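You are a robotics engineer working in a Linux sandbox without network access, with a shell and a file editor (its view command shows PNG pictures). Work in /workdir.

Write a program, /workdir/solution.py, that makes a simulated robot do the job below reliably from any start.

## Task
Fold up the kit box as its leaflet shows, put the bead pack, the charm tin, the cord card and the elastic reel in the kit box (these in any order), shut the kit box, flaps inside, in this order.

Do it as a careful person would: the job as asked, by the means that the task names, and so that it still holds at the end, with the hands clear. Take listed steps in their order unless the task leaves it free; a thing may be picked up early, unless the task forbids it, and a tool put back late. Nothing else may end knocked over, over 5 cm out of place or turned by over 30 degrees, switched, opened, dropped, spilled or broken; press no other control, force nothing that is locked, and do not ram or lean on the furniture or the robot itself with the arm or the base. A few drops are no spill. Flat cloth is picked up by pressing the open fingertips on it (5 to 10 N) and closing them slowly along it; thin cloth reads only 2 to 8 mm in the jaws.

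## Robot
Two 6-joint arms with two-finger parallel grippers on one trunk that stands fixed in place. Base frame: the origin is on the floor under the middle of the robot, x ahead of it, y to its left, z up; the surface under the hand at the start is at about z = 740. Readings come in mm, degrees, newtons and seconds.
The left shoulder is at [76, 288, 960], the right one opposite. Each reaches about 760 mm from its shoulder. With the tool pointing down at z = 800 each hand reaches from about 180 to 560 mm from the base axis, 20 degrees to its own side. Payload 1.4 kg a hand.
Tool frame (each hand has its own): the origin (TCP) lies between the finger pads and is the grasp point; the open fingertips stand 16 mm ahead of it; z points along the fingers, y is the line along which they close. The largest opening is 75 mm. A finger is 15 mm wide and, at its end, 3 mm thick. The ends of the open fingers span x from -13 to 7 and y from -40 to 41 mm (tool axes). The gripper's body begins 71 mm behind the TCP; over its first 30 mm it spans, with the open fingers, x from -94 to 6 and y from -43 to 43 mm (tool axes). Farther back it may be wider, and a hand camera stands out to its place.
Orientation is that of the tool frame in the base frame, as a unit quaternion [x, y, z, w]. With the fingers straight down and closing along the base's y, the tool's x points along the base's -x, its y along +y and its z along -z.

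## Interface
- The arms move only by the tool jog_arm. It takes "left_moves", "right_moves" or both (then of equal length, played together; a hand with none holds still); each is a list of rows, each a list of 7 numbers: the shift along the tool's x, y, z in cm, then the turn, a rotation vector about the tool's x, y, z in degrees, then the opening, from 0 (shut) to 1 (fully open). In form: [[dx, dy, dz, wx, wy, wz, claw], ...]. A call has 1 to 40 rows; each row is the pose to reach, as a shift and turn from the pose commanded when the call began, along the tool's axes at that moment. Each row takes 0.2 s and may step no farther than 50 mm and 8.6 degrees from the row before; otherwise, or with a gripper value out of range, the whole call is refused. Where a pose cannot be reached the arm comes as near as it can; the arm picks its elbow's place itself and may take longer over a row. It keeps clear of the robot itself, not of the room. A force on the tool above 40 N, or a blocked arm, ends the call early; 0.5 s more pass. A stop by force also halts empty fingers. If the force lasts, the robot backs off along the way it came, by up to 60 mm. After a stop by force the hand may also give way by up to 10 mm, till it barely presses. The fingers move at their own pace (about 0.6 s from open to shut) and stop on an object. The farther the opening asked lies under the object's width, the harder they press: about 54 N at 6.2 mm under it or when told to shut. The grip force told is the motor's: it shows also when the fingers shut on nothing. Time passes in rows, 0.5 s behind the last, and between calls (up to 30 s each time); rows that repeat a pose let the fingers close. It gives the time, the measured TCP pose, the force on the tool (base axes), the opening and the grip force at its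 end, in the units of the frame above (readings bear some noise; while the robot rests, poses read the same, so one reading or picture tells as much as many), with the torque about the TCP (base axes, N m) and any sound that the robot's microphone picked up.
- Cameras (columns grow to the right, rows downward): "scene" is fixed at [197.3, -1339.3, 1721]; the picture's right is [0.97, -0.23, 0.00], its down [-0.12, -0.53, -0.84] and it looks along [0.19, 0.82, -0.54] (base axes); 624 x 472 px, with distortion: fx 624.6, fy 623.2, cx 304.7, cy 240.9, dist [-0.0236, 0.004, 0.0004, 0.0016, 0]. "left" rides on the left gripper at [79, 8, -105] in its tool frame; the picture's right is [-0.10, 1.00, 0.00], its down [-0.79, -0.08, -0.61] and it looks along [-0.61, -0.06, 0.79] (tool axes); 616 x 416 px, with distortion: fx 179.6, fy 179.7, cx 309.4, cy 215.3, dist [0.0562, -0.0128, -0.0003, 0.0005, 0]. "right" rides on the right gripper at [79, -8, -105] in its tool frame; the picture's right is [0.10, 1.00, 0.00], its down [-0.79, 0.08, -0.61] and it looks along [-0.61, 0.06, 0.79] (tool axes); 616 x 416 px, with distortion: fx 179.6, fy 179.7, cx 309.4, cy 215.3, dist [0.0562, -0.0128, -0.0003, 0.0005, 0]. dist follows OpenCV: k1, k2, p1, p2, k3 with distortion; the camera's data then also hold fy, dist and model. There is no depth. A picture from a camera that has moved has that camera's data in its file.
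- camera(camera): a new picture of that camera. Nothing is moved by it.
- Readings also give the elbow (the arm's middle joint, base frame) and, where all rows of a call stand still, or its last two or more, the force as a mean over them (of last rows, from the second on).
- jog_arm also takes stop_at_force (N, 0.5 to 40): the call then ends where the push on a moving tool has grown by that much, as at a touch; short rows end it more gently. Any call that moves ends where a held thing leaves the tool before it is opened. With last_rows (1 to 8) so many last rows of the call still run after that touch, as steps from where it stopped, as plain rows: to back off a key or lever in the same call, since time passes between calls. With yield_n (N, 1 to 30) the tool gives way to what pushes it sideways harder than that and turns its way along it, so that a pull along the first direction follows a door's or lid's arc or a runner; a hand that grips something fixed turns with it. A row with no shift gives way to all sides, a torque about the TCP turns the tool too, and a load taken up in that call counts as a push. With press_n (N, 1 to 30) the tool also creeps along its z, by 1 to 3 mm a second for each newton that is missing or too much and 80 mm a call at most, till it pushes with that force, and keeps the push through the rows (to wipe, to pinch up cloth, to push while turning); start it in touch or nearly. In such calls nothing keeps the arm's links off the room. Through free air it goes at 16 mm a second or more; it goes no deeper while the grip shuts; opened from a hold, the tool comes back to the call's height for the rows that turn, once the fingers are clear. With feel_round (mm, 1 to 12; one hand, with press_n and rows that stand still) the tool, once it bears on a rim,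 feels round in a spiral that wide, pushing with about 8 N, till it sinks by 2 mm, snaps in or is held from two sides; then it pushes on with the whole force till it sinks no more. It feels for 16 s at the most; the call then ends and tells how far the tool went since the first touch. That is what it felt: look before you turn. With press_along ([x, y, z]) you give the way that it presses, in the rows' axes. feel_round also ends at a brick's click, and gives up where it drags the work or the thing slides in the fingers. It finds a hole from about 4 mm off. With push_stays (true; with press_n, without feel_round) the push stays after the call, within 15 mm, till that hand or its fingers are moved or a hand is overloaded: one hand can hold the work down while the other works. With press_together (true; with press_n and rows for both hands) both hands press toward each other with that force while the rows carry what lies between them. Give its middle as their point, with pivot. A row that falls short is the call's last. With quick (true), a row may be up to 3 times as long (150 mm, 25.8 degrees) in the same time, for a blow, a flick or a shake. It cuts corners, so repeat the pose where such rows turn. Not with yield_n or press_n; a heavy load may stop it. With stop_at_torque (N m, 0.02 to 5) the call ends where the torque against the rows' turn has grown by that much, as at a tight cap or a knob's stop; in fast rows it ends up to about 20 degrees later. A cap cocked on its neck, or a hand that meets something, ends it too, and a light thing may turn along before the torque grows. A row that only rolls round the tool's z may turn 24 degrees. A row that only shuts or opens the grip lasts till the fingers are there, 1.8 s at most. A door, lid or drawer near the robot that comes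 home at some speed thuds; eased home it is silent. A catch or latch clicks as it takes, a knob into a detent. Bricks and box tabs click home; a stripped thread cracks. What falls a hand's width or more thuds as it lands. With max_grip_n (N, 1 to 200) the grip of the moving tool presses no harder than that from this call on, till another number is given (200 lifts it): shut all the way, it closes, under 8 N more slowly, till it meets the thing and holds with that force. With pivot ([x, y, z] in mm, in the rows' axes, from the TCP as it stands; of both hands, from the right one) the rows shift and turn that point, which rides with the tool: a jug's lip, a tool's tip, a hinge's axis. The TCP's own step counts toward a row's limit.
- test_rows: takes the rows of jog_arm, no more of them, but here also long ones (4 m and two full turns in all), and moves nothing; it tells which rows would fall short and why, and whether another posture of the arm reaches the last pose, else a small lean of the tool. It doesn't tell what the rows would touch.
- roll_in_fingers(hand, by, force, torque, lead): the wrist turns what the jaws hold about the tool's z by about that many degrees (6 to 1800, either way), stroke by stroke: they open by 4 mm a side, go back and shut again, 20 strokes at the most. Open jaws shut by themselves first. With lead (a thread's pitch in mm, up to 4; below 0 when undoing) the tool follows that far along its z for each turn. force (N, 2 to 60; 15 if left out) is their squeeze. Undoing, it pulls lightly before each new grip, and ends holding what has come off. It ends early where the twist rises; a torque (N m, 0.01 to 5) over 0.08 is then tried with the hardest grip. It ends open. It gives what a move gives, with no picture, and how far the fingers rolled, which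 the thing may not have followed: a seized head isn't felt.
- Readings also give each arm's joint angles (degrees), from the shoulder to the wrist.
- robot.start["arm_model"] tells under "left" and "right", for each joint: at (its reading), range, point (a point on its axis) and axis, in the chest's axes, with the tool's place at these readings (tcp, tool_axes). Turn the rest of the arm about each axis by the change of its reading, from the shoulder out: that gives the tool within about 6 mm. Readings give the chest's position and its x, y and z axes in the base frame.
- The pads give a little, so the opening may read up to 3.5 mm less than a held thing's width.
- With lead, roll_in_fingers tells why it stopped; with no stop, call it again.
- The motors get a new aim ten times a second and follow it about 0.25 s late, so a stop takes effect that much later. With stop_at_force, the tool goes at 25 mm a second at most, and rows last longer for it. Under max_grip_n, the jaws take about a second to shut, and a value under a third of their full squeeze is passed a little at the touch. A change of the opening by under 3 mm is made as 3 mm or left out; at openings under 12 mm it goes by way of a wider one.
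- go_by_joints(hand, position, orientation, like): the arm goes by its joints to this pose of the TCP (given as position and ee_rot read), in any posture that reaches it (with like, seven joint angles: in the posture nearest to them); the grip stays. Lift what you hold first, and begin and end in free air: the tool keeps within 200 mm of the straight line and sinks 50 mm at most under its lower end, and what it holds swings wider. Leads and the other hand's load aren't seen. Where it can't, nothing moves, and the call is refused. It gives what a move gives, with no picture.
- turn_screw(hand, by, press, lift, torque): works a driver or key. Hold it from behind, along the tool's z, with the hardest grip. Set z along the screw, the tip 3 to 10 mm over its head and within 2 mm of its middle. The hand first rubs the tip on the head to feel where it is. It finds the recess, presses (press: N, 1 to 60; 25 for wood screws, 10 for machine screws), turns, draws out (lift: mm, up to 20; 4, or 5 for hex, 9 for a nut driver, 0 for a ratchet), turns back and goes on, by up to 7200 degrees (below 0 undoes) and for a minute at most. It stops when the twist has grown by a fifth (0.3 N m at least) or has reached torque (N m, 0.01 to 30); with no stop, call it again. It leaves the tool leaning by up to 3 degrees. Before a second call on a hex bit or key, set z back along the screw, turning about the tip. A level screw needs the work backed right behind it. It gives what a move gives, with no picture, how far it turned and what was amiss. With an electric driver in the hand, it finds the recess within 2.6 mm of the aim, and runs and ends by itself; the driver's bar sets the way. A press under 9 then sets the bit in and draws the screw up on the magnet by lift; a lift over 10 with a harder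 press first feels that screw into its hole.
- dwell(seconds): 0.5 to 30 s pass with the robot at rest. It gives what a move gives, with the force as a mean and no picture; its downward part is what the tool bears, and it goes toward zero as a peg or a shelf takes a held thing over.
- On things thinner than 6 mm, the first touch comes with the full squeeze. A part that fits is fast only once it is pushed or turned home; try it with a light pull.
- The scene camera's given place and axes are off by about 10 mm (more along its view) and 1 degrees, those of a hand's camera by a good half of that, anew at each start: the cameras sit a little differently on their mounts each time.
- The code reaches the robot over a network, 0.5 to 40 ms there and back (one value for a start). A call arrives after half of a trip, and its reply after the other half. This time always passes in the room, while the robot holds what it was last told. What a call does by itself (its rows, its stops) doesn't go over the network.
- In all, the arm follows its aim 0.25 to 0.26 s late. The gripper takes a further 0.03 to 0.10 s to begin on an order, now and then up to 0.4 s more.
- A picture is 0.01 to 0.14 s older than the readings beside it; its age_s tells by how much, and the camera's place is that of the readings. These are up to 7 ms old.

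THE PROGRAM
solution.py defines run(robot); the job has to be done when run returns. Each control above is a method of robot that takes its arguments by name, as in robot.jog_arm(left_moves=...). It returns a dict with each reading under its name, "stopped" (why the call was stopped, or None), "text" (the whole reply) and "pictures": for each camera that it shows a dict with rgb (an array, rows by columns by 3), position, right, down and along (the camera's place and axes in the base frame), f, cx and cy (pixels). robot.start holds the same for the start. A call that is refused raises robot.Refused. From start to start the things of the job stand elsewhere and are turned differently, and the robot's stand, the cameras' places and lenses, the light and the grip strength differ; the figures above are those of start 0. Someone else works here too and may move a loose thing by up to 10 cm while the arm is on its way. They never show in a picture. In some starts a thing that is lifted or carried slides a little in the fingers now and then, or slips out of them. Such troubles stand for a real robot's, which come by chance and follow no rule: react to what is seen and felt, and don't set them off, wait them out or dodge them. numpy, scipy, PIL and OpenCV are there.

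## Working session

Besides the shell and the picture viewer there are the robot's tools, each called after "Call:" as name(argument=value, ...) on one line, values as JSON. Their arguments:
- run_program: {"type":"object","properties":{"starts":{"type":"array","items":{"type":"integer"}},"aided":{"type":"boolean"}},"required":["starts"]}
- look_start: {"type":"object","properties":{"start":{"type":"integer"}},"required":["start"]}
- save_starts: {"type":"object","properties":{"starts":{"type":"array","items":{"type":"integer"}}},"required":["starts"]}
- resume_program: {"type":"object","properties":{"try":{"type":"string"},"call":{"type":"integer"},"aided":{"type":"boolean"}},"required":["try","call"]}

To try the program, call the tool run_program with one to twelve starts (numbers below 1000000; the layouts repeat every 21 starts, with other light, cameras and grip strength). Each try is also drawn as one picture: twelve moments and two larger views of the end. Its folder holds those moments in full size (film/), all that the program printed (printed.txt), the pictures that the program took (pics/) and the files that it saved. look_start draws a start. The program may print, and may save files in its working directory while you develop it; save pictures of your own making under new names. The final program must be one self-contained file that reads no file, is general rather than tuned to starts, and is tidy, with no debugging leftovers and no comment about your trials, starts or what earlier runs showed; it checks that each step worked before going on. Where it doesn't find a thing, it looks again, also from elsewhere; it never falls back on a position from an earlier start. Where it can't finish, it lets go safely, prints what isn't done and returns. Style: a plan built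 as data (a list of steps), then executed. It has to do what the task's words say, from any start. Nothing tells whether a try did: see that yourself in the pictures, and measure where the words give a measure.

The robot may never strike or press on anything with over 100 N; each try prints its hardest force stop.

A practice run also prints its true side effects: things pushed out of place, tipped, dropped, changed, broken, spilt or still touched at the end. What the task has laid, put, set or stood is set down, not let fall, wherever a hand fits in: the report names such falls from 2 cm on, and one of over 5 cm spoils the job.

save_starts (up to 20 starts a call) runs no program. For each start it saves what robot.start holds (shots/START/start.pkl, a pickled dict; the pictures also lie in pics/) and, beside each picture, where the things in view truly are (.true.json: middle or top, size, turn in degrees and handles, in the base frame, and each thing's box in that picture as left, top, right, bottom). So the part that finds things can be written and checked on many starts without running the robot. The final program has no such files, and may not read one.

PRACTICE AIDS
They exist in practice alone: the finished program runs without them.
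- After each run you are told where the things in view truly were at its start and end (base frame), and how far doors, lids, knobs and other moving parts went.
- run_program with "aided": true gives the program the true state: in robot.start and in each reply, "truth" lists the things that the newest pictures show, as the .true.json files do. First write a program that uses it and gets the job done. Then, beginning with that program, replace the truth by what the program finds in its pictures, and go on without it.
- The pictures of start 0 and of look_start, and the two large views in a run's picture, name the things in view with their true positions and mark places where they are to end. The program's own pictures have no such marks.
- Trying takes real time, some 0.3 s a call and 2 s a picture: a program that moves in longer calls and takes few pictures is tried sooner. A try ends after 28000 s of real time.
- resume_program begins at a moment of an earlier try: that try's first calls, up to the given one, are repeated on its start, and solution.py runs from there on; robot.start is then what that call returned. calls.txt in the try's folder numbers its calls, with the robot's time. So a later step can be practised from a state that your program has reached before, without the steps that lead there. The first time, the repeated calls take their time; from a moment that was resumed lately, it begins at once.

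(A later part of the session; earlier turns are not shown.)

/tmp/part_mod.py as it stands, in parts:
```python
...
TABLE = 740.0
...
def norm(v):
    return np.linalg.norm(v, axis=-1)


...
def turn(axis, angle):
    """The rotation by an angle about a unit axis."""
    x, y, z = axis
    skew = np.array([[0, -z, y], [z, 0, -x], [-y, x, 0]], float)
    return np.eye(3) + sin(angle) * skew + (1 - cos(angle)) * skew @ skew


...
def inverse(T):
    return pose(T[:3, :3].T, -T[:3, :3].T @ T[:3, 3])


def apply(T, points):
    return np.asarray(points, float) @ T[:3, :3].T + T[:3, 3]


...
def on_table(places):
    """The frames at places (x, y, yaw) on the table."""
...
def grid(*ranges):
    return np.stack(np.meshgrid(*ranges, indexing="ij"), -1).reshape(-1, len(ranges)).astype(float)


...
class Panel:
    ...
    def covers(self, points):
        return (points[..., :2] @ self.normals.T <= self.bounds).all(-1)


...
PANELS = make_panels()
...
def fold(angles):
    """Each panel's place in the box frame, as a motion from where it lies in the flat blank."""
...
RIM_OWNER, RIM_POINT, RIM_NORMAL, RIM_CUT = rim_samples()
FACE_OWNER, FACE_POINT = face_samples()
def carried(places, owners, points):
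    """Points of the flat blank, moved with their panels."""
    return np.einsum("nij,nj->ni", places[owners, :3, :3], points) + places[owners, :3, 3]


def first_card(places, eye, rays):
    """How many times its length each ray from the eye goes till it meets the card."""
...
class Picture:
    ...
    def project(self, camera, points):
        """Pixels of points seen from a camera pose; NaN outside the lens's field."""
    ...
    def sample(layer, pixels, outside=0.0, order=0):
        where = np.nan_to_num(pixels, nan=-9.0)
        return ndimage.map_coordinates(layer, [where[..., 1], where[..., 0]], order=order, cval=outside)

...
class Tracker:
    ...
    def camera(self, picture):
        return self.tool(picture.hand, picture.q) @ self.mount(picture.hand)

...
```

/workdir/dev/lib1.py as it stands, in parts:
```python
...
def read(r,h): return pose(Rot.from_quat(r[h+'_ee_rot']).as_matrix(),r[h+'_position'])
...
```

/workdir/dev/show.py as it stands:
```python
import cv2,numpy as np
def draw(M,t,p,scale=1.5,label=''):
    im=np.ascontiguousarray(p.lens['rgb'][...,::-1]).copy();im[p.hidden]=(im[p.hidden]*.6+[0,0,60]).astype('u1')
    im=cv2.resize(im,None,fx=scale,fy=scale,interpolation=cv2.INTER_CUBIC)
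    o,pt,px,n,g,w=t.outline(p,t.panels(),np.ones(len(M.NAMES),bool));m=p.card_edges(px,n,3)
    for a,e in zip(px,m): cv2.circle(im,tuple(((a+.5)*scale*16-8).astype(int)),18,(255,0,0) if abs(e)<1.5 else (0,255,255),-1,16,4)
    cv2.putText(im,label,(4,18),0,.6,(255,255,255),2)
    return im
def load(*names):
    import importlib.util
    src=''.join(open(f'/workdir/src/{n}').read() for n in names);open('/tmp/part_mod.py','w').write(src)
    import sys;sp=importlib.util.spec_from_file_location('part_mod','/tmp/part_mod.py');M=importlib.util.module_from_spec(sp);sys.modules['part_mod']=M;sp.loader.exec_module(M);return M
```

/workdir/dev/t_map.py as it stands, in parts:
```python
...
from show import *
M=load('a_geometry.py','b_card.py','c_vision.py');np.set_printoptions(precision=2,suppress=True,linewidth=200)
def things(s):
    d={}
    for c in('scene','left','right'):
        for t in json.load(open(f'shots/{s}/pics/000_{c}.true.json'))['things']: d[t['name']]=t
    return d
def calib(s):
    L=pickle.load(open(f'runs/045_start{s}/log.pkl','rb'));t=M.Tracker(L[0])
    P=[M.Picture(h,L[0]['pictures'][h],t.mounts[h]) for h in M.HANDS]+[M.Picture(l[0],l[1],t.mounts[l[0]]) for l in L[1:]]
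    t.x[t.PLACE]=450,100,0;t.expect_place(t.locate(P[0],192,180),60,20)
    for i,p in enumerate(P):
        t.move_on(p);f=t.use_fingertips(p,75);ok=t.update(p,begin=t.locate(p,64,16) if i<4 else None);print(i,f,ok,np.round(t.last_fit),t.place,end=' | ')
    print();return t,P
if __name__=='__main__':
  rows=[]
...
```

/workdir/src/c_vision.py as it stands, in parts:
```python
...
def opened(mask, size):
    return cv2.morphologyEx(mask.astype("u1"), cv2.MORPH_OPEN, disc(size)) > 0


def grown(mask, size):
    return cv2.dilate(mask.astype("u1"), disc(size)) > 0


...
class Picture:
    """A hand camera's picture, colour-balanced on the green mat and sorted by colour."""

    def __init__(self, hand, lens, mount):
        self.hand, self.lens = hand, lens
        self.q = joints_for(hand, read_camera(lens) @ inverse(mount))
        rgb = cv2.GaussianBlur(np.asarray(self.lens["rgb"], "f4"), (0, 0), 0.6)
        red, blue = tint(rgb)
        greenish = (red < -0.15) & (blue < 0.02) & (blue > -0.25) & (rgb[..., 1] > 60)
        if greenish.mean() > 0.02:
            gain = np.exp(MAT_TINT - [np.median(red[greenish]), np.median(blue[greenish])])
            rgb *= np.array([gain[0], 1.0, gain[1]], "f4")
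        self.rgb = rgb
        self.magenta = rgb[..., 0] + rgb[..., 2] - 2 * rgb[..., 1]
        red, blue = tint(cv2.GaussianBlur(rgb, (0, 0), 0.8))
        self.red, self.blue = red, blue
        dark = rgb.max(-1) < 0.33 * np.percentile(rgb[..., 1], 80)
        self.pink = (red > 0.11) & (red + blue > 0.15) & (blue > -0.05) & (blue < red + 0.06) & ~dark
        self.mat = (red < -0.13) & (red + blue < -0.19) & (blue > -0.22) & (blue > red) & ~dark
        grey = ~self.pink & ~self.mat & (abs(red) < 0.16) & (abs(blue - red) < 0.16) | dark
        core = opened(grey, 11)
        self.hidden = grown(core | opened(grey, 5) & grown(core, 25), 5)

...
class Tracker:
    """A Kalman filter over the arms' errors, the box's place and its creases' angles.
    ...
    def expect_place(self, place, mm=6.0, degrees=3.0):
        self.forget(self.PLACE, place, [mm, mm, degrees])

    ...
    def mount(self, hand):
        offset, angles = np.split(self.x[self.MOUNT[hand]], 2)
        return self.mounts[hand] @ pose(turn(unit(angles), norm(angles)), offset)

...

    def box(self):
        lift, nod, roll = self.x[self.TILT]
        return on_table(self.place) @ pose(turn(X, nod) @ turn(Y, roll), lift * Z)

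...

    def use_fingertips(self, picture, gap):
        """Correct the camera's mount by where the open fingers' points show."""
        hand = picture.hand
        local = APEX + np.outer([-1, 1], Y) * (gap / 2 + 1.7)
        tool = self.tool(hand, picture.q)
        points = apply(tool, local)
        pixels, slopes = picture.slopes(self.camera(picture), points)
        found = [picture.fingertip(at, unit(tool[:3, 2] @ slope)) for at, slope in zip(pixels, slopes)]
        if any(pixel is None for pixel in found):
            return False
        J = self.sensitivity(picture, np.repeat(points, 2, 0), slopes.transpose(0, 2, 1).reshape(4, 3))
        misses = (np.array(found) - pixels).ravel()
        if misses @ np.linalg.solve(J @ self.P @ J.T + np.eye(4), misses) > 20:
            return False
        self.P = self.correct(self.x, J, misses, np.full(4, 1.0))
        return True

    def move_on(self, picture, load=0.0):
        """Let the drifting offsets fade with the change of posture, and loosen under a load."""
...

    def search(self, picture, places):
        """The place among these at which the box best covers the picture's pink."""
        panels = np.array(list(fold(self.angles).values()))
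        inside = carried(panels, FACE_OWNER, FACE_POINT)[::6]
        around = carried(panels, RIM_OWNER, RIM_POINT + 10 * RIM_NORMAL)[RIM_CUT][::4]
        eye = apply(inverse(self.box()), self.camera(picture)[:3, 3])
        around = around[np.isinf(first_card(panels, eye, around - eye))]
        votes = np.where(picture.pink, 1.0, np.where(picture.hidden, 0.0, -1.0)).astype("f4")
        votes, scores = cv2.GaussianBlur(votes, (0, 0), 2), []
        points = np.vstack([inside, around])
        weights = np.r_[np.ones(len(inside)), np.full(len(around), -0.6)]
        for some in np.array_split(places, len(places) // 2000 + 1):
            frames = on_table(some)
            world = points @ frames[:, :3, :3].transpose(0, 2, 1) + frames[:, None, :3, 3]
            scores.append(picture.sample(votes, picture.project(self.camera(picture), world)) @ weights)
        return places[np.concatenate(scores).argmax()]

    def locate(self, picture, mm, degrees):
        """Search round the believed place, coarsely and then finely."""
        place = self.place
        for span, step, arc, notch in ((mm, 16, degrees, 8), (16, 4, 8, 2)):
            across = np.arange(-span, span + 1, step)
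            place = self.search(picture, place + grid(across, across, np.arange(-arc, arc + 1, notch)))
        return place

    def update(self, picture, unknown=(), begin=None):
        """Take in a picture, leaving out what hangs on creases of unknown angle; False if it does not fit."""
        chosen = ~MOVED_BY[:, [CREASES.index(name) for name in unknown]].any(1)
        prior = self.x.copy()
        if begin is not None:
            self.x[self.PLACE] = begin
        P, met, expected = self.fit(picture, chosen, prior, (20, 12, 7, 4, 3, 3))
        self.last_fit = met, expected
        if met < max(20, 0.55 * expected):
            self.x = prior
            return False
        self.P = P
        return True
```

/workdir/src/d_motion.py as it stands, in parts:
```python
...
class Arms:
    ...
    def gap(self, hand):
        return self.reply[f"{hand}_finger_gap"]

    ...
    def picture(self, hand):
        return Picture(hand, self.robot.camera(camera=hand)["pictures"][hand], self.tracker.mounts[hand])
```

View /workdir/v/a.png

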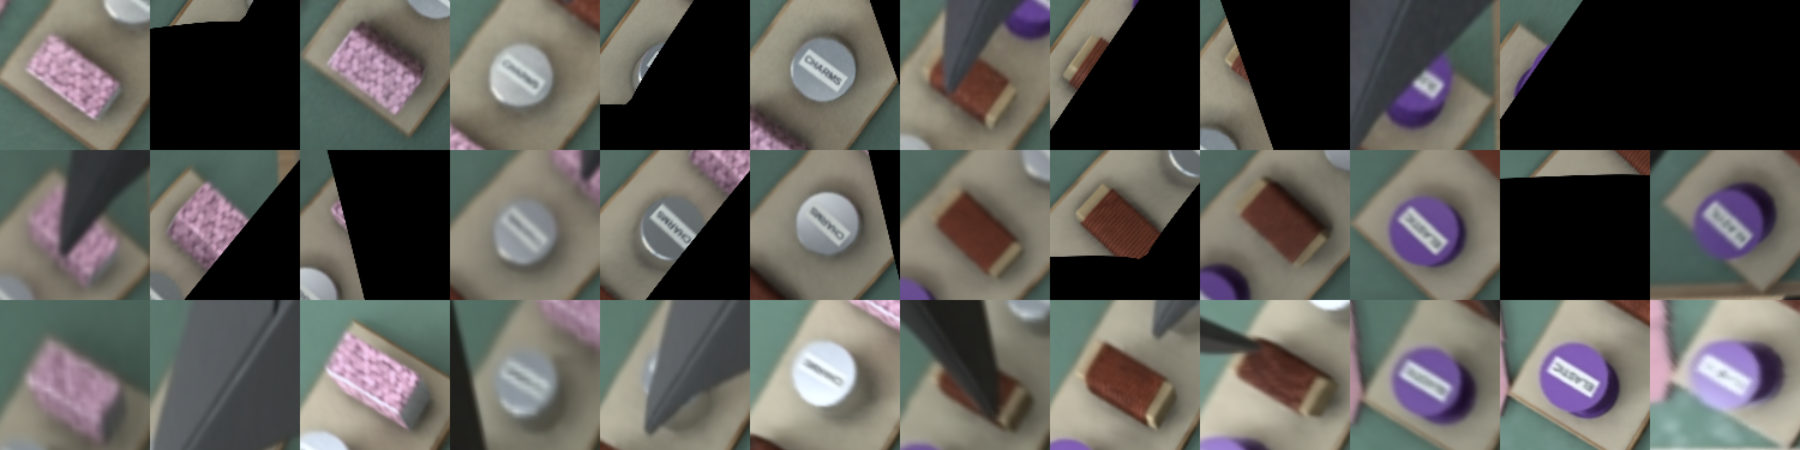

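```bash
cd /workdir && cat > dev/t_col.py <<'E'
from t_map import *
import io,contextlib
S={}
for s in(1,3,7):
    with contextlib.redirect_stdout(io.StringIO()): t,P=calib(s)
    T=things(s);b=T['kit box'];G=M.on_table(t.place)@M.inverse(M.on_table([*b['centre'][:2],b['yaw']]))
    c0=np.mean([T[n]['centre'] for n in('bead pack','charm tin','cord card','elastic reel')],0)
    for n,c,r in [(n,T[n]['centre'],10) for n in('bead pack','charm tin','cord card','elastic reel')]+[('card',np.array(b['centre'])-[0,0,7],30),('board',c0-[0,0,17],5)]:
        g=M.grid(np.arange(-r,r,2.),np.arange(-r,r,2.),[9])+M.apply(G,c)
        for p in P:
            px=p.project(t.camera(p),g);v=np.array([p.sample(l,px,np.nan) for l in(p.red,p.blue,p.rgb[...,1])])
            if np.isfinite(v).all() and np.percentile(v[2],20)>25: S.setdefault(n,[]).append((s,*np.median(v,1),v[2].std()/v[2].mean()))
for n,v in S.items(): print(n,' '.join(f'{a}:{r:.2f},{b:.2f},{g:.0f},{d:.2f}' for a,r,b,g,d in v))
E
cd dev && cd .. && PYTHONPATH=dev python3 dev/t_col.py
```

```text
Traceback (most recent call last):
  File "/workdir/dev/t_col.py", line 1, in <module>
    from t_map import *
  File "/workdir/dev/t_map.py", line 2, in <module>
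    from show import *
  File "/workdir/dev/show.py", line 1, in <module>
    import cv2,numpy as np
ModuleNotFoundError: No module named 'cv2'
```

```bash
cd /workdir && echo $PYTHONPATH; python3 dev/t_col.py
```

```text
bead pack 1:0.24,0.16,145,0.07 1:0.13,0.07,180,0.08 1:0.22,0.15,145,0.07 1:0.22,0.14,149,0.11 1:0.18,0.14,161,0.03 1:0.19,0.15,147,0.11 1:0.18,0.15,152,0.04 1:0.23,0.17,135,0.14 3:0.23,0.15,149,0.04 3:0.21,0.15,145,0.10 3:0.22,0.14,151,0.05 3:-0.01,0.06,54,0.39 3:0.20,0.14,138,0.02 3:-0.00,0.04,46,0.30 3:0.20,0.14,136,0.02 3:0.23,0.16,137,0.13 7:0.18,0.11,160,0.04 7:0.20,0.14,143,0.07 7:0.17,0.11,155,0.04 7:0.21,0.15,132,0.06 7:0.16,0.08,147,0.05 7:-0.04,0.03,92,0.10 7:0.15,0.11,165,0.15 7:0.22,0.16,168,0.12 7:0.18,0.12,156,0.03 7:0.18,0.11,74,0.58
charm tin 1:-0.05,0.01,179,0.13 1:-0.03,0.00,183,0.10 1:-0.05,0.02,172,0.09 1:-0.04,0.00,183,0.13 1:-0.06,0.03,158,0.07 1:-0.06,0.04,180,0.05 1:-0.06,0.02,158,0.18 1:-0.07,0.04,168,0.06 1:-0.05,0.01,157,0.18 3:-0.03,-0.01,173,0.12 3:-0.04,0.01,203,0.09 3:-0.04,0.00,176,0.14 3:-0.04,0.00,160,0.12 3:-0.05,0.02,144,0.12 3:-0.05,0.01,142,0.23 3:-0.04,0.01,156,0.10 3:-0.04,0.01,164,0.15 3:-0.04,0.01,148,0.10 3:-0.04,0.00,193,0.15 7:-0.06,-0.02,186,0.09 7:-0.06,0.01,177,0.10 7:-0.06,-0.02,182,0.09 7:-0.06,0.01,167,0.11 7:-0.06,-0.02,179,0.09 7:-0.05,0.03,88,0.11 7:-0.03,0.04,105,0.08 7:-0.04,0.03,241,0.12 7:-0.04,-0.00,177,0.07 7:-0.02,-0.01,49,0.38
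cord card 1:0.57,-0.24,60,0.07 1:0.58,-0.25,46,0.12 1:0.53,-0.23,60,0.16 1:0.52,-0.24,54,0.10 1:0.51,-0.24,53,0.21 1:0.47,-0.20,63,0.14 1:0.48,-0.18,64,0.11 1:0.54,-0.24,49,0.13 3:0.52,-0.26,58,0.15 3:0.47,-0.14,51,0.23 3:0.57,-0.25,58,0.25 3:0.59,-0.25,45,0.07 3:0.58,-0.27,45,0.11 3:0.51,-0.25,52,0.31 3:0.50,-0.17,49,0.17 3:0.57,-0.24,49,0.19 3:0.54,-0.21,49,0.06 7:0.49,-0.28,74,0.11 7:0.58,-0.30,46,0.19 7:0.55,-0.30,70,0.12 7:0.00,-0.09,34,0.20 7:0.56,-0.30,76,0.12 7:0.59,-0.28,49,0.10 7:0.56,-0.27,84,0.09 7:0.50,-0.17,52,0.14 7:0.28,-0.08,80,0.04 7:0.52,-0.21,48,0.12
elastic reel 1:0.04,0.17,160,0.23 1:0.05,0.19,152,0.32 1:0.05,0.18,147,0.21 1:0.00,0.11,105,0.46 1:0.03,0.18,138,0.11 1:-0.09,0.07,74,0.01 1:-0.07,0.07,55,0.03 3:0.02,0.10,175,0.26 3:0.01,0.09,173,0.32 3:0.00,0.05,153,0.34 3:0.03,0.16,142,0.25 3:-0.01,0.07,145,0.29 3:0.01,0.11,150,0.25 3:-0.02,0.05,153,0.34 7:-0.00,0.11,195,0.26 7:-0.02,0.06,136,0.46 7:0.00,0.12,186,0.24 7:-0.02,0.07,168,0.30 7:-0.02,0.07,197,0.29 7:-0.01,0.06,179,0.32 7:0.04,0.18,190,0.22 7:-0.02,0.08,221,0.17 7:-0.00,0.11,191,0.25 7:-0.01,0.08,206,0.28
card 1:0.25,0.09,149,0.01 1:0.24,0.10,148,0.01 1:0.25,0.10,146,0.02 1:0.24,0.10,153,0.01 1:0.24,0.10,139,0.02 1:0.24,0.10,145,0.02 1:0.25,0.09,162,0.01 1:0.24,0.10,149,0.01 1:0.23,0.11,145,0.02 1:0.23,0.10,143,0.01 3:0.25,0.09,146,0.02 3:0.24,0.08,158,0.30 3:0.25,0.09,138,0.01 3:0.24,0.10,137,0.03 3:0.24,0.09,142,0.03 3:0.25,0.09,133,0.02 3:0.25,0.09,125,0.02 3:0.25,0.09,135,0.02 3:0.24,0.09,138,0.01 7:0.23,0.08,167,0.02 7:0.23,0.09,158,0.02 7:0.22,0.08,165,0.02 7:0.24,0.09,147,0.02 7:0.22,0.08,168,0.02 7:0.24,0.10,170,0.01 7:0.24,0.10,174,0.01 7:0.24,0.10,176,0.25 7:0.24,0.10,166,0.01 7:0.24,0.10,176,0.18
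board 1:0.01,-0.08,137,0.04 1:0.06,-0.15,122,0.03 1:0.05,-0.13,122,0.04 1:0.05,-0.15,126,0.04 1:0.03,-0.12,106,0.06 1:0.05,-0.12,133,0.02 1:0.05,-0.14,116,0.04 1:0.03,-0.11,122,0.01 1:0.06,-0.14,112,0.07 3:0.04,-0.12,136,0.03 3:0.03,-0.11,138,0.02 3:0.06,-0.12,134,0.12 3:0.03,-0.12,124,0.01 3:0.16,-0.22,80,0.30 3:0.02,-0.11,118,0.01 3:0.06,-0.13,110,0.05 3:0.03,-0.12,117,0.01 3:0.15,-0.18,86,0.17 3:0.03,-0.11,125,0.01 7:0.04,-0.14,131,0.02 7:0.02,-0.14,119,0.01 7:0.09,-0.15,124,0.10 7:0.02,-0.13,117,0.02 7:0.33,-0.22,90,0.15 7:0.03,-0.12,127,0.02 7:0.01,0.00,82,0.00 7:0.03,-0.12,146,0.02 7:0.27,-0.17,92,0.10 7:0.01,-0.06,130,0.02
```

```bash
cd /workdir && python3 - <<'E'
import re
p='src/c_vision.py';s=open(p).read()
s=s.replace('''    def __init__(self, hand, lens, mount):
        self.hand, self.lens = hand, lens
''','''    def __init__(self, hand, lens, mount, gap):
        self.hand, self.lens, self.gap = hand, lens, gap
''')
s=s.replace('def use_fingertips(self, picture, gap):','def use_fingertips(self, picture):').replace('(gap / 2 + 1.7)','(picture.gap / 2 + 1.7)')
s=s.replace('''    def box(self):
''','''    def own_gripper(self, picture):
        """The pixels that the gripper under the camera covers."""
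        half = picture.gap / 2
        finger = [(x, half + y, z) for x, y, z in ((8, -2, 18), (8, 5, 18), (-8, -2, 18), (-8, 5, 18),
                                                   (8, -2, -71), (8, 26, -71), (-94, -2, -71), (-94, 26, -71))]
        mask = np.zeros(picture.mat.shape, "u1")
        for corners in (finger, np.array(finger) * (1, -1, 1), grid((-96, 12), (-46, 46), (-62, -101))):
            pixels = picture.project(self.mount(picture.hand), np.array(corners, float))
            cv2.fillConvexPoly(mask, cv2.convexHull(pixels[np.isfinite(pixels[:, 0])].astype("i4")), 1)
        return mask > 0

    def box(self):
''')
open(p,'w').write(s)
p='src/d_motion.py';s=open(p).read()
s=s.replace('''        return Picture(hand, self.robot.camera(camera=hand)["pictures"][hand], self.tracker.mounts[hand])''','''        lens = self.robot.camera(camera=hand)["pictures"][hand]
        return Picture(hand, lens, self.tracker.mounts[hand], self.gap(hand))''')
open(p,'w').write(s)
p='dev/t_map.py';s=open(p).read()
s=s.replace("t.mounts[h])","t.mounts[h],75)").replace("t.mounts[l[0]])","t.mounts[l[0]],75)").replace("(p,75)","(p)").replace("'c_vision.py')","'c_vision.py','d_motion.py','e_scene.py')")
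open(p,'w').write(s)
E
cat > src/e_scene.py <<'E'
# ---------------------------------------------------------------- the table and the goods

BOARD_HEIGHT, GOOD_HEIGHT, LEAFLET_HEIGHT = 6.0, 17.0, 320.0


def colourless(red, blue):
    return (red > -0.14) & (red < 0.05) & (blue > -0.055) & (blue < 0.15)


@dataclass
class Good:
    length: float
    width: float
    coloured: float     # the length of the part that has its colour
    slot: tuple         # its place in the box
    colour: object      # tells its pixels by their tint

    @property
    def round(self):
        return self.length == self.width

    def stencil(self, yaw, cell):
        """Weights that reward its colour within its outline and other colours just round it."""
        across = np.arange(-44, 44.1, cell)
        local = grid(across, across) @ turn(Z, yaw)[:2, :2]
        beyond = abs(local) - (self.coloured / 2, self.width / 2)
        beyond = norm(local) - self.width / 2 if self.round else beyond.max(1)
        inside = np.clip(0.5 - beyond / cell, 0, 1)
        around = (1 - inside) * (beyond < 9)
        return (inside / inside.sum() - around / around.sum()).reshape(len(across), -1) / 2


GOODS = {
    "bead pack": Good(58, 30, 56, (-42, 24),
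                      lambda red, blue: (red > 0.08) & (blue > 0.03) & (abs(blue - red + 0.01) < 0.1)),
    "cord card": Good(62, 32, 48, (42, 24), lambda red, blue: (red > 0.33) & (blue < -0.08)),
    "charm tin": Good(43, 43, 43, (-42, -19), colourless),
    "elastic reel": Good(46, 46, 46, (42, -19), lambda red, blue: (blue > 0.28) & (blue > red + 0.1)),
}


def from_above(tracker, pictures, layers, points, heights=(0.0,)):
    """The mean over pictures of a layer's least value at some heights over points; NaN counts as unseen."""
    total, count = 0.0, 1e-9
    for picture, layer in zip(pictures, layers):
        camera = tracker.camera(picture)
        values = np.min([picture.sample(layer, picture.project(camera, points + z * Z), np.nan, 1) for z in heights], 0)
        weights = np.isfinite(values) * (200 / norm(points - camera[:3, 3])) ** 3
        total, count = total + weights * np.nan_to_num(values), count + weights
    return total / count, count > 0.02


def find_good(tracker, pictures, good, low, high, foot):
    """The place (x, y, yaw) of a good that stands at a height within a rectangle, or None."""
    layers = [np.where(tracker.own_gripper(p), np.nan,
                       np.where(good.colour(p.red, p.blue), 1.0, colourless(p.red, p.blue) - 1.0)) for p in pictures]
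    yaws = np.arange(0, 180, 15.0)
    for cell in (2.0, 1.0):
        xs, ys = (np.arange(a - 44, b + 44, cell) for a, b in zip(low, high))
        points = grid(xs, ys, [TABLE + foot]).reshape(len(xs), len(ys), 3)
        votes = from_above(tracker, pictures, layers, points, (3.0, GOOD_HEIGHT))[0]
        yaws, rim = yaws[:1] if good.round else yaws, int(44 / cell)
        scores = np.array([cv2.filter2D(votes, -1, good.stencil(yaw, cell))[rim:-rim, rim:-rim] for yaw in yaws])
        best = np.argwhere(scores >= scores.max() - 0.004)
        k, i, j = np.round(np.median(best, 0)).astype(int)
        place = np.array([xs[rim + i], ys[rim + j], yaws[k]])
        low, high, yaws = place[:2] - 8, place[:2] + 8, place[2] + np.arange(-14, 15, 2.0) * (not good.round)
    return place if scores.max() > 0.5 else None


class Table:
    """The mat, and how far points stay from what lies on it and stands round it."""
    XS, YS = np.arange(100, 1000, 4.0), np.arange(-600, 800, 4.0)

    def __init__(self, tracker, pictures):
        cells = grid(self.XS, self.YS, [TABLE]).reshape(len(self.XS), -1, 3)
        layers = [np.where(p.hidden, np.nan, p.mat) for p in pictures]
        share, seen = from_above(tracker, pictures, layers, cells)
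        local = apply(inverse(tracker.box()), cells)
        blank = grown(np.any([panel.covers(local) for panel in PANELS.values()], 0), 3)
        mat = opened(seen & (share > 0.4), 3)
        parts = ndimage.label(mat | grown(blank, 5))[0]
        mat &= parts == parts[blank].max()
        xs, ys = self.XS[mat.sum(1) > 20], self.YS[mat.sum(0) > 12]
        self.low, self.high = np.array([xs[0], ys[0]]), np.array([xs[-1], ys[-1]])
        inside = ((cells[..., :2] > self.low) & (cells[..., :2] < self.high)).all(-1)
        self.board = opened(inside & seen & ~mat & ~blank, 9)
        self.distance = 4.0 * (ndimage.distance_transform_edt(~self.board) - ndimage.distance_transform_edt(self.board))
        self.goods = {}

    def from_board(self, points):
        cells = [(points[..., k] - axis[0]) / 4.0 for k, axis in enumerate((self.XS, self.YS))]
        return ndimage.map_coordinates(self.distance, cells, order=1, mode="nearest")

    def from_edge(self, points):
        """How far points lie within the table's near and right edges."""
        return (points[..., :2] - self.low).min(-1) + 12

    def room(self, points):
        """The distance of points from the board, the goods, and the leaflet and tools behind the mat."""
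        def to_solid(aside, height):
            above = points[..., 2] - TABLE - height
            return np.where((aside > 0) & (above > 0), np.hypot(aside, above), np.maximum(aside, above))

        room = np.minimum(to_solid(self.from_board(points), BOARD_HEIGHT),
                          to_solid((self.high + (-35, 70) - points[..., :2]).min(-1), LEAFLET_HEIGHT))
        for name, place in self.goods.items():
            aside = norm(points[..., :2] - place[:2]) - GOODS[name].length / 2
            room = np.minimum(room, to_solid(aside, BOARD_HEIGHT + GOOD_HEIGHT))
        return room


E
cat > dev/t_tab.py <<'E'
from t_map import *
import io,contextlib
def start_only(s):
    S=pickle.load(open(f'shots/{s}/start.pkl','rb'));t=M.Tracker(S);P=[M.Picture(h,S['pictures'][h],t.mounts[h],75) for h in M.HANDS]
    t.x[t.PLACE]=450,100,0;t.expect_place(t.locate(P[0],192,180),60,20);ok=[]
    for p in P: t.move_on(p);t.use_fingertips(p);ok.append(t.update(p,begin=t.locate(p,64,16)))
    return t,P,ok
if __name__=='__main__':
  ims=[];out={}
  for s in [-1,-3,-7]+list(range(20)):
    with contextlib.redirect_stdout(io.StringIO()): t,P,*ok=calib(-s) if s<0 else start_only(s)
    T=things(abs(s));b=T['kit box'];G=M.on_table(t.place)@M.inverse(M.on_table([*b['centre'][:2],b['yaw']]));t0=time.time()
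    tab=M.Table(t,P);r=[]
    for n,g in M.GOODS.items():
        f=M.find_good(t,P,g,tab.low,tab.high,6);c=M.apply(G,T[n]['centre']);y=T[n]['yaw']+t.place[2]-b['yaw'];tab.goods[n]=np.r_[c[:2],y]
        r.append('-' if f is None else '%.0f,%.0f'%tuple(f[:2]-c[:2])+('' if g.round else '/%.0f'%((f[2]-y+90)%180-90)))
    print(s,ok,(t.place-[*b['centre'][:2],b['yaw']]).round(),tab.low,tab.high-tab.low,r,'%.1f'%(time.time()-t0));out[s]=(t,tab)
    im=np.zeros(tab.board.shape+(3,),'u1');cells=M.grid(tab.XS,tab.YS,[740]).reshape(len(tab.XS),-1,3)
    for k in range(3): im[...,2-k]=M.from_above(t,P,[np.where(t.own_gripper(p),np.nan,p.rgb[...,k]) for p in P],cells)[0].clip(0,255)
    im[tab.board^M.grown(tab.board,3)]=(0,0,255);cv2.rectangle(im,*[(int((q[1]+600)/4),int((q[0]-100)/4)) for q in(tab.low,tab.high)],(0,255,255))
    im=im[::-1,::-1].copy();cv2.putText(im,str(s),(3,18),0,.6,(255,255,255),2);ims.append(im)
  ims.append(0*im);cv2.imwrite('v/a.png',np.vstack([np.hstack(ims[i:i+5]) for i in range(0,20,5)]));pickle.dump(out,open('dev/tabs.pkl','wb'))
E
python3 dev/t_tab.py
```

```text
-1 [] [-8. -1.  0.] [ 204. -336.] [484. 816.] ['-1,2/-1', '2,3/1', '3,2', '-'] 1.5
-3 [] [ 1. 11.  1.] [ 260. -272.] [488. 816.] ['-0,1/1', '-1,1/3', '1,-1', '-2,1'] 1.1
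-7 [] [-1. -1.  0.] [ 364. -184.] [484. 812.] ['1,2/-1', '-1,0/1', '3,3', '-1,1'] 1.2
0 [[True, True]] [ 2. -6. -1.] [ 260. -344.] [484. 820.] ['3,-3/-2', '1,-3/0', '7,-2', '1,-1'] 0.5
1 [[True, True]] [-3. -3. -1.] [ 208. -336.] [480. 816.] ['-1,2/-1', '-1,1/-1', '2,2', '-1,1'] 0.4
2 [[True, True]] [ 2. -2. -2.] [ 204. -344.] [492. 828.] ['2,0/1', '2,1/1', '3,1', '2,-0'] 0.5
3 [[True, True]] [-7.  2.  2.] [ 252. -276.] [484. 804.] ['0,-0/0', '-0,-1/2', '3,3', '-2,4'] 0.4
4 [[True, True]] [  9. -13.  -1.] [ 264. -300.] [484. 820.] ['-2,3/-1', '-2,-4/1', '0,2', '-'] 0.5
5 [[True, True]] [ 8. -6. -2.] [ 260. -244.] [484. 820.] ['-3,3/-1', '-', '0,3', '-'] 0.4
6 [[True, True]] [11. -0. -0.] [ 276. -232.] [480. 812.] ['0,1/3', '-', '5,2', '-'] 0.5
7 [[True, True]] [ 4. -1. -0.] [ 368. -184.] [480. 812.] ['1,1/-1', '-0,1/1', '6,1', '-0,0'] 0.4
8 [[True, True]] [3. 5. 1.] [ 260. -324.] [476. 816.] ['-1,3/1', '-', '4,4', '-'] 0.4
9 [[True, True]] [-0. -0.  1.] [ 312. -384.] [484. 816.] ['-2,0/-1', '-3,1/-3', '2,0', '-'] 0.4
10 [[True, True]] [ 3. -2. -0.] [ 320. -384.] [476. 812.] ['0,2/-1', '-1,1/6', '2,1', '-'] 0.4
11 [[True, True]] [ 2. -4.  1.] [ 264. -232.] [484. 808.] ['-4,4/-0', '-4,2/-0', '-1,3', '-'] 0.4
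12 [[True, True]] [ 4. -6. -1.] [ 320. -288.] [472. 812.] ['1,1/-0', '2,-0/-2', '1,0', '-'] 0.4
13 [[True, True]] [-5. -3.  1.] [ 260. -388.] [480. 812.] ['-1,1/-0', '-2,-1/-3', '0,2', '-'] 0.4
14 [[True, True]] [-9. -9. -1.] [ 300. -396.] [484. 820.] ['3,6/2', '-2,5/-6', '3,8', '-3,7'] 0.5
15 [[True, True]] [ 1. -3.  0.] [ 264. -340.] [480. 816.] ['4,-0/1', '-2,-1/-1', '5,-1', '-2,0'] 0.5
16 [[False, False]] [ 97. -63. 179.] [ 272. -256.] [532. 872.] ['-', '-', '-34,-529', '-'] 0.5
17 [[True, True]] [ 11. -11.  -3.] [ 256. -252.] [488. 828.] ['-', '-3,-2/-1', '4,2', '-3,2'] 0.5
18 [[True, True]] [-6. -4. -1.] [ 248. -396.] [484. 820.] ['-0,-2/0', '-1,-0/-2', '2,-1', '-2,0'] 0.5
19 [[True, True]] [-11. -10.  -0.] [ 252. -344.] [484. 812.] ['1,-0/0', '-', '4,2', '-'] 0.5
```

View /workdir/v/a.png

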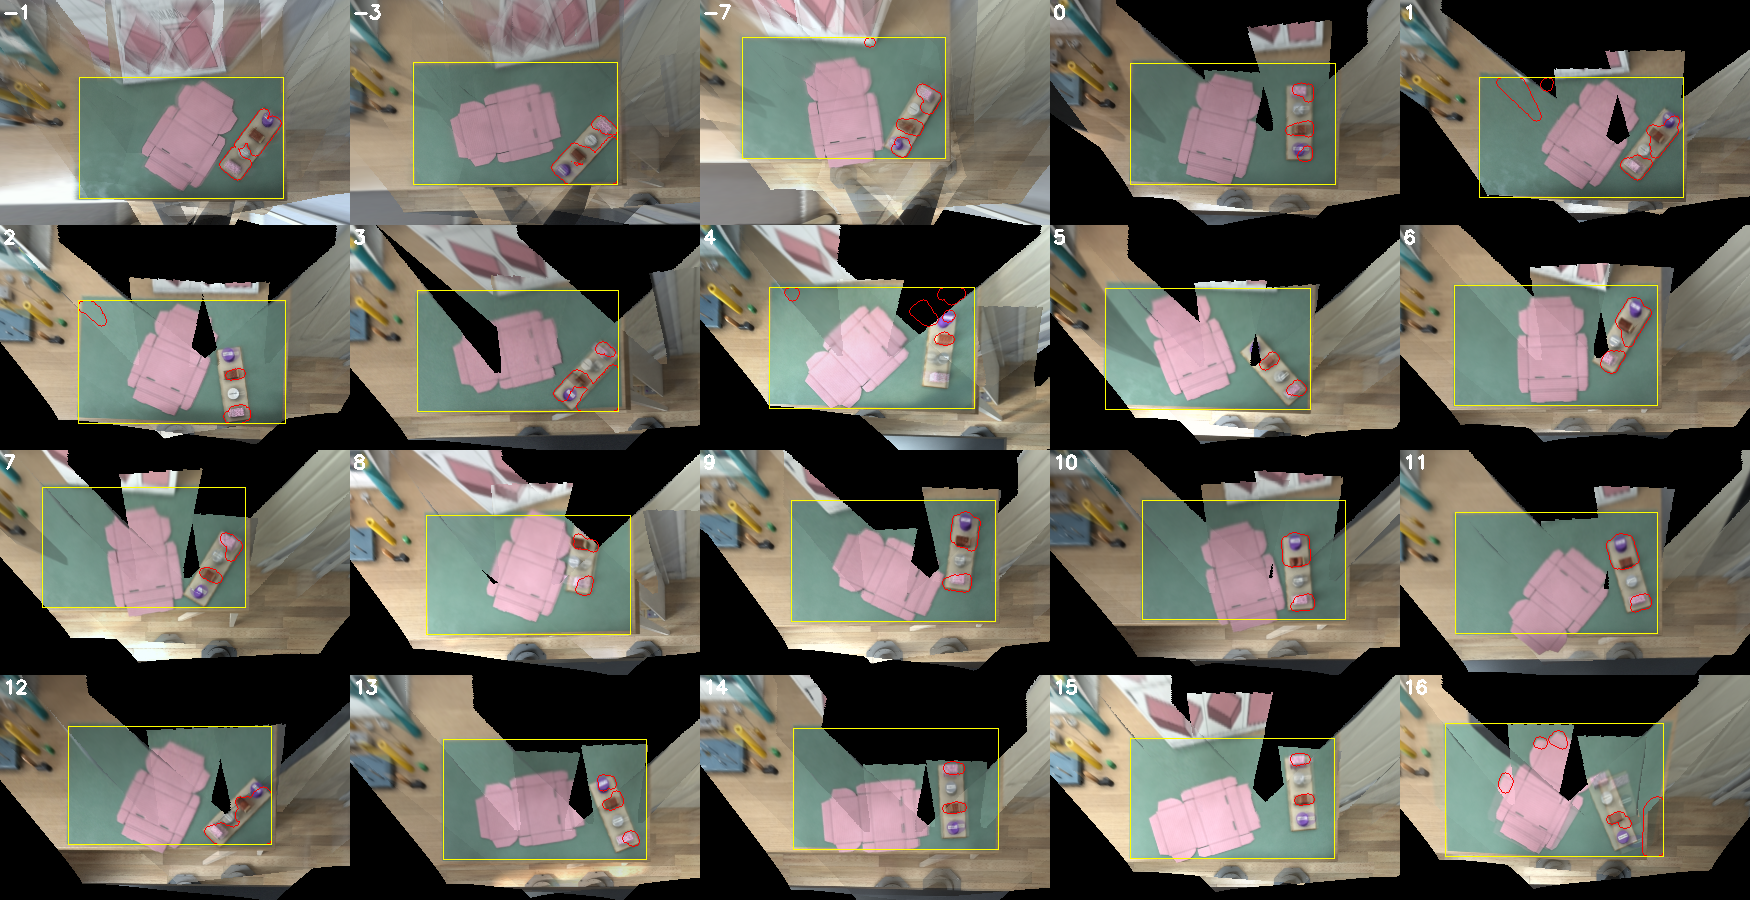

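```bash
cd /workdir && python3 - <<'E'
p='src/e_scene.py';s=open(p).read()
s=s.replace('''def colourless(red, blue):
    return (red > -0.14) & (red < 0.05) & (blue > -0.055) & (blue < 0.15)


''','')
s=s.replace('''(-42, -19), colourless),''','''(-42, -19),
                      lambda red, blue: (abs(red + 0.045) < 0.08) & (blue > -0.045) & (blue < 0.15)),''')
s=s.replace('''    layers = [np.where(tracker.own_gripper(p), np.nan,
                       np.where(good.colour(p.red, p.blue), 1.0, colourless(p.red, p.blue) - 1.0)) for p in pictures]
''','''    masks = [opened(good.colour(p.red, p.blue) & ~tracker.own_gripper(p), 3) for p in pictures]
    layers = [np.where(tracker.own_gripper(p), np.nan, ~opened(~mask, 15)) for p, mask in zip(pictures, masks)]
''')
s=s.replace('''        votes = from_above(tracker, pictures, layers, points, (3.0, GOOD_HEIGHT))[0]
''','''        share, seen = from_above(tracker, pictures, layers, points, (3.0, GOOD_HEIGHT))
        votes = seen * (2 * share - 1)
''')
s=s.replace("return place if scores.max() > 0.5 else None","find_good.score = scores.max()\n    return place if scores.max() > 0.5 else None")
s=s.replace("layers = [np.where(p.hidden, np.nan, p.mat) for p in pictures]","layers = [np.where(tracker.own_gripper(p) | p.dark, np.nan, p.mat) for p in pictures]")
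s=s.replace('''        self.board = opened(inside & seen & ~mat & ~blank, 9)
        self.distance = 4.0 * (ndimage.distance_transform_edt(~self.board) - ndimage.distance_transform_edt(self.board))
''','''        parts = ndimage.label(opened(inside & seen & ~mat & ~blank, 7))[0]
        cover = np.argwhere(parts == np.bincount(parts[parts > 0], minlength=1).argmax())
        corners = cv2.boxPoints(cv2.minAreaRect(cover[:, ::-1].astype("f4")))
        self.board = board = cv2.fillConvexPoly(np.zeros(mat.shape, "u1"), corners.round().astype("i4"), 1) > 0
        self.distance = 4.0 * (ndimage.distance_transform_edt(~board) - ndimage.distance_transform_edt(board))
''')
open(p,'w').write(s)
p='src/c_vision.py';s=open(p).read()
s=s.replace("        dark = rgb.max(-1) <","        self.dark = dark = rgb.max(-1) <")
a=s.index("    def search(self");b=s.index("    def update(self")
s=s[:a]+'''    def overlap(self, picture, places):
        """How well the box covers the picture's pink at each of these places."""
        panels = np.array(list(fold(self.angles).values()))
        inside = carried(panels, FACE_OWNER, FACE_POINT)[::6]
        around = carried(panels, RIM_OWNER, RIM_POINT + 10 * RIM_NORMAL)[RIM_CUT][::4]
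        eye = apply(inverse(self.box()), self.camera(picture)[:3, 3])
        around = around[np.isinf(first_card(panels, eye, around - eye))]
        votes = np.where(picture.pink, 1.0, np.where(picture.hidden, 0.0, -1.0)).astype("f4")
        votes, scores = cv2.GaussianBlur(votes, (0, 0), 2), []
        points = np.vstack([inside, around])
        weights = np.r_[np.ones(len(inside)), np.full(len(around), -0.6)]
        for some in np.array_split(places, len(places) // 2000 + 1):
            frames = on_table(some)
            world = points @ frames[:, :3, :3].transpose(0, 2, 1) + frames[:, None, :3, 3]
            scores.append(picture.sample(votes, picture.project(self.camera(picture), world)) @ weights)
        return np.concatenate(scores)

    def locate(self, pictures, mm, degrees):
        """Search round the believed place, coarsely and then finely."""
        place = self.place
        for span, step, arc, notch in ((mm, 16, degrees, 8), (16, 4, 8, 2)):
            across = np.arange(-span, span + 1, step)
            places = place + grid(across, across, np.arange(-arc, arc + 1, notch))
            place = places[sum(self.overlap(picture, places) for picture in pictures).argmax()]
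        return place

'''+s[b:]
open(p,'w').write(s)
for p in('dev/t_map.py','dev/t_tab.py'):
    s=open(p).read().replace("t.locate(P[0],192,180)","t.locate(P[:2],192,180)").replace("t.locate(p,64","t.locate([p],64").replace("r.append('-' if f is None else '%.0f,%.0f'%tuple(f[:2]-c[:2])+('' if g.round else '/%.0f'%((f[2]-y+90)%180-90)))","r.append('%.2f:'%M.find_good.score+('-' if f is None else '%.0f,%.0f'%tuple(f[:2]-c[:2])+('' if g.round else '/%.0f'%((f[2]-y+90)%180-90))))").replace("tab.low,tab.high-tab.low,r,'%.1f'%(time.time()-t0)","tab.board.sum()*16,*r")
    open(p,'w').write(s)
E
python3 dev/t_tab.py
```

```text
-1 [] [-8. -1.  0.] 32000 0.76:-0,2/1 0.70:2,3/1 0.83:3,2 0.68:-2,2
-3 [] [ 1. 11.  1.] 71248 0.81:-0,1/1 0.71:-1,1/3 0.79:1,-1 0.85:-2,1
-7 [] [-1. -1.  0.] 33712 0.67:-1,3/-3 0.54:-0,-0/1 0.57:3,2 0.83:-1,1
0 [[True, True]] [ 2. -6. -1.] 34944 0.86:3,-2/-2 0.60:1,-3/0 0.71:7,-2 0.89:1,-1
1 [[True, True]] [-3. -3. -1.] 35568 0.82:-1,2/-1 0.59:-1,1/-1 0.76:1,1 0.85:-1,2
2 [[True, True]] [ 2. -2. -2.] 34672 0.88:2,0/1 0.67:2,1/1 0.84:3,1 0.88:1,-0
3 [[True, True]] [-7.  2.  2.] 71248 0.72:0,-0/0 0.52:-0,-1/0 0.55:3,3 0.92:-2,4
4 [[True, True]] [  9. -13.  -1.] 35872 0.63:-2,1/-1 0.55:-2,-4/1 0.62:0,2 0.72:-3,0
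5 [[True, True]] [ 7. -5. -2.] 32192 0.82:-2,2/-1 0.49:- 0.74:0,3 0.26:-
6 [[True, True]] [12. -1. -0.] 35440 0.72:1,3/1 0.47:- 0.71:4,1 0.74:-0,2
7 [[True, True]] [ 4. -0.  0.] 34304 0.86:1,1/-1 0.56:0,0/1 0.55:6,0 0.89:0,0
8 [[True, True]] [3. 1. 1.] 32560 0.66:-0,3/-1 0.29:- 0.57:6,7 0.25:-
9 [[True, True]] [-0. -1.  1.] 36160 0.84:-2,-0/-1 0.54:-3,0/-5 0.62:2,-0 0.76:-4,-2
10 [[True, True]] [ 3. -2. -0.] 36976 0.84:0,0/1 0.51:0,1/8 0.70:2,1 0.75:-1,1
11 [[True, True]] [ 2. -4.  1.] 35712 0.85:-4,3/-0 0.49:- 0.77:-0,3 0.78:-4,2
12 [[True, True]] [ 4. -6. -1.] 70864 0.86:1,1/-2 0.57:0,-0/2 0.68:5,3 0.73:-0,-2
13 [[True, True]] [-5. -3.  1.] 38048 0.81:-0,1/-1 0.52:-2,-1/2 0.72:0,2 0.84:-2,1
14 [[True, True]] [-9. -8. -1.] 34848 0.75:0,6/2 0.58:-2,5/-6 0.74:2,8 0.84:-3,6
15 [[True, True]] [ 1. -3.  0.] 35280 0.68:1,-1/3 0.52:-3,-1/4 0.54:5,-2 0.90:-2,0
16 [[False, False]] [ 81. -51. 179.] 32464 0.44:- 0.46:- 0.56:-19,-541 0.72:-306,-661
17 [[True, True]] [ 10. -11.  -3.] 34928 0.40:- 0.50:-3,-2/-1 0.72:4,1 0.81:-3,2
18 [[False, False]] [ 96.  10. 179.] 62688 0.86:245,-701/-5 0.38:- 0.79:114,-651 0.44:-
19 [[True, True]] [-11. -10.  -0.] 34016 0.86:1,-0/-2 0.46:- 0.80:4,2 0.73:0,-1
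```

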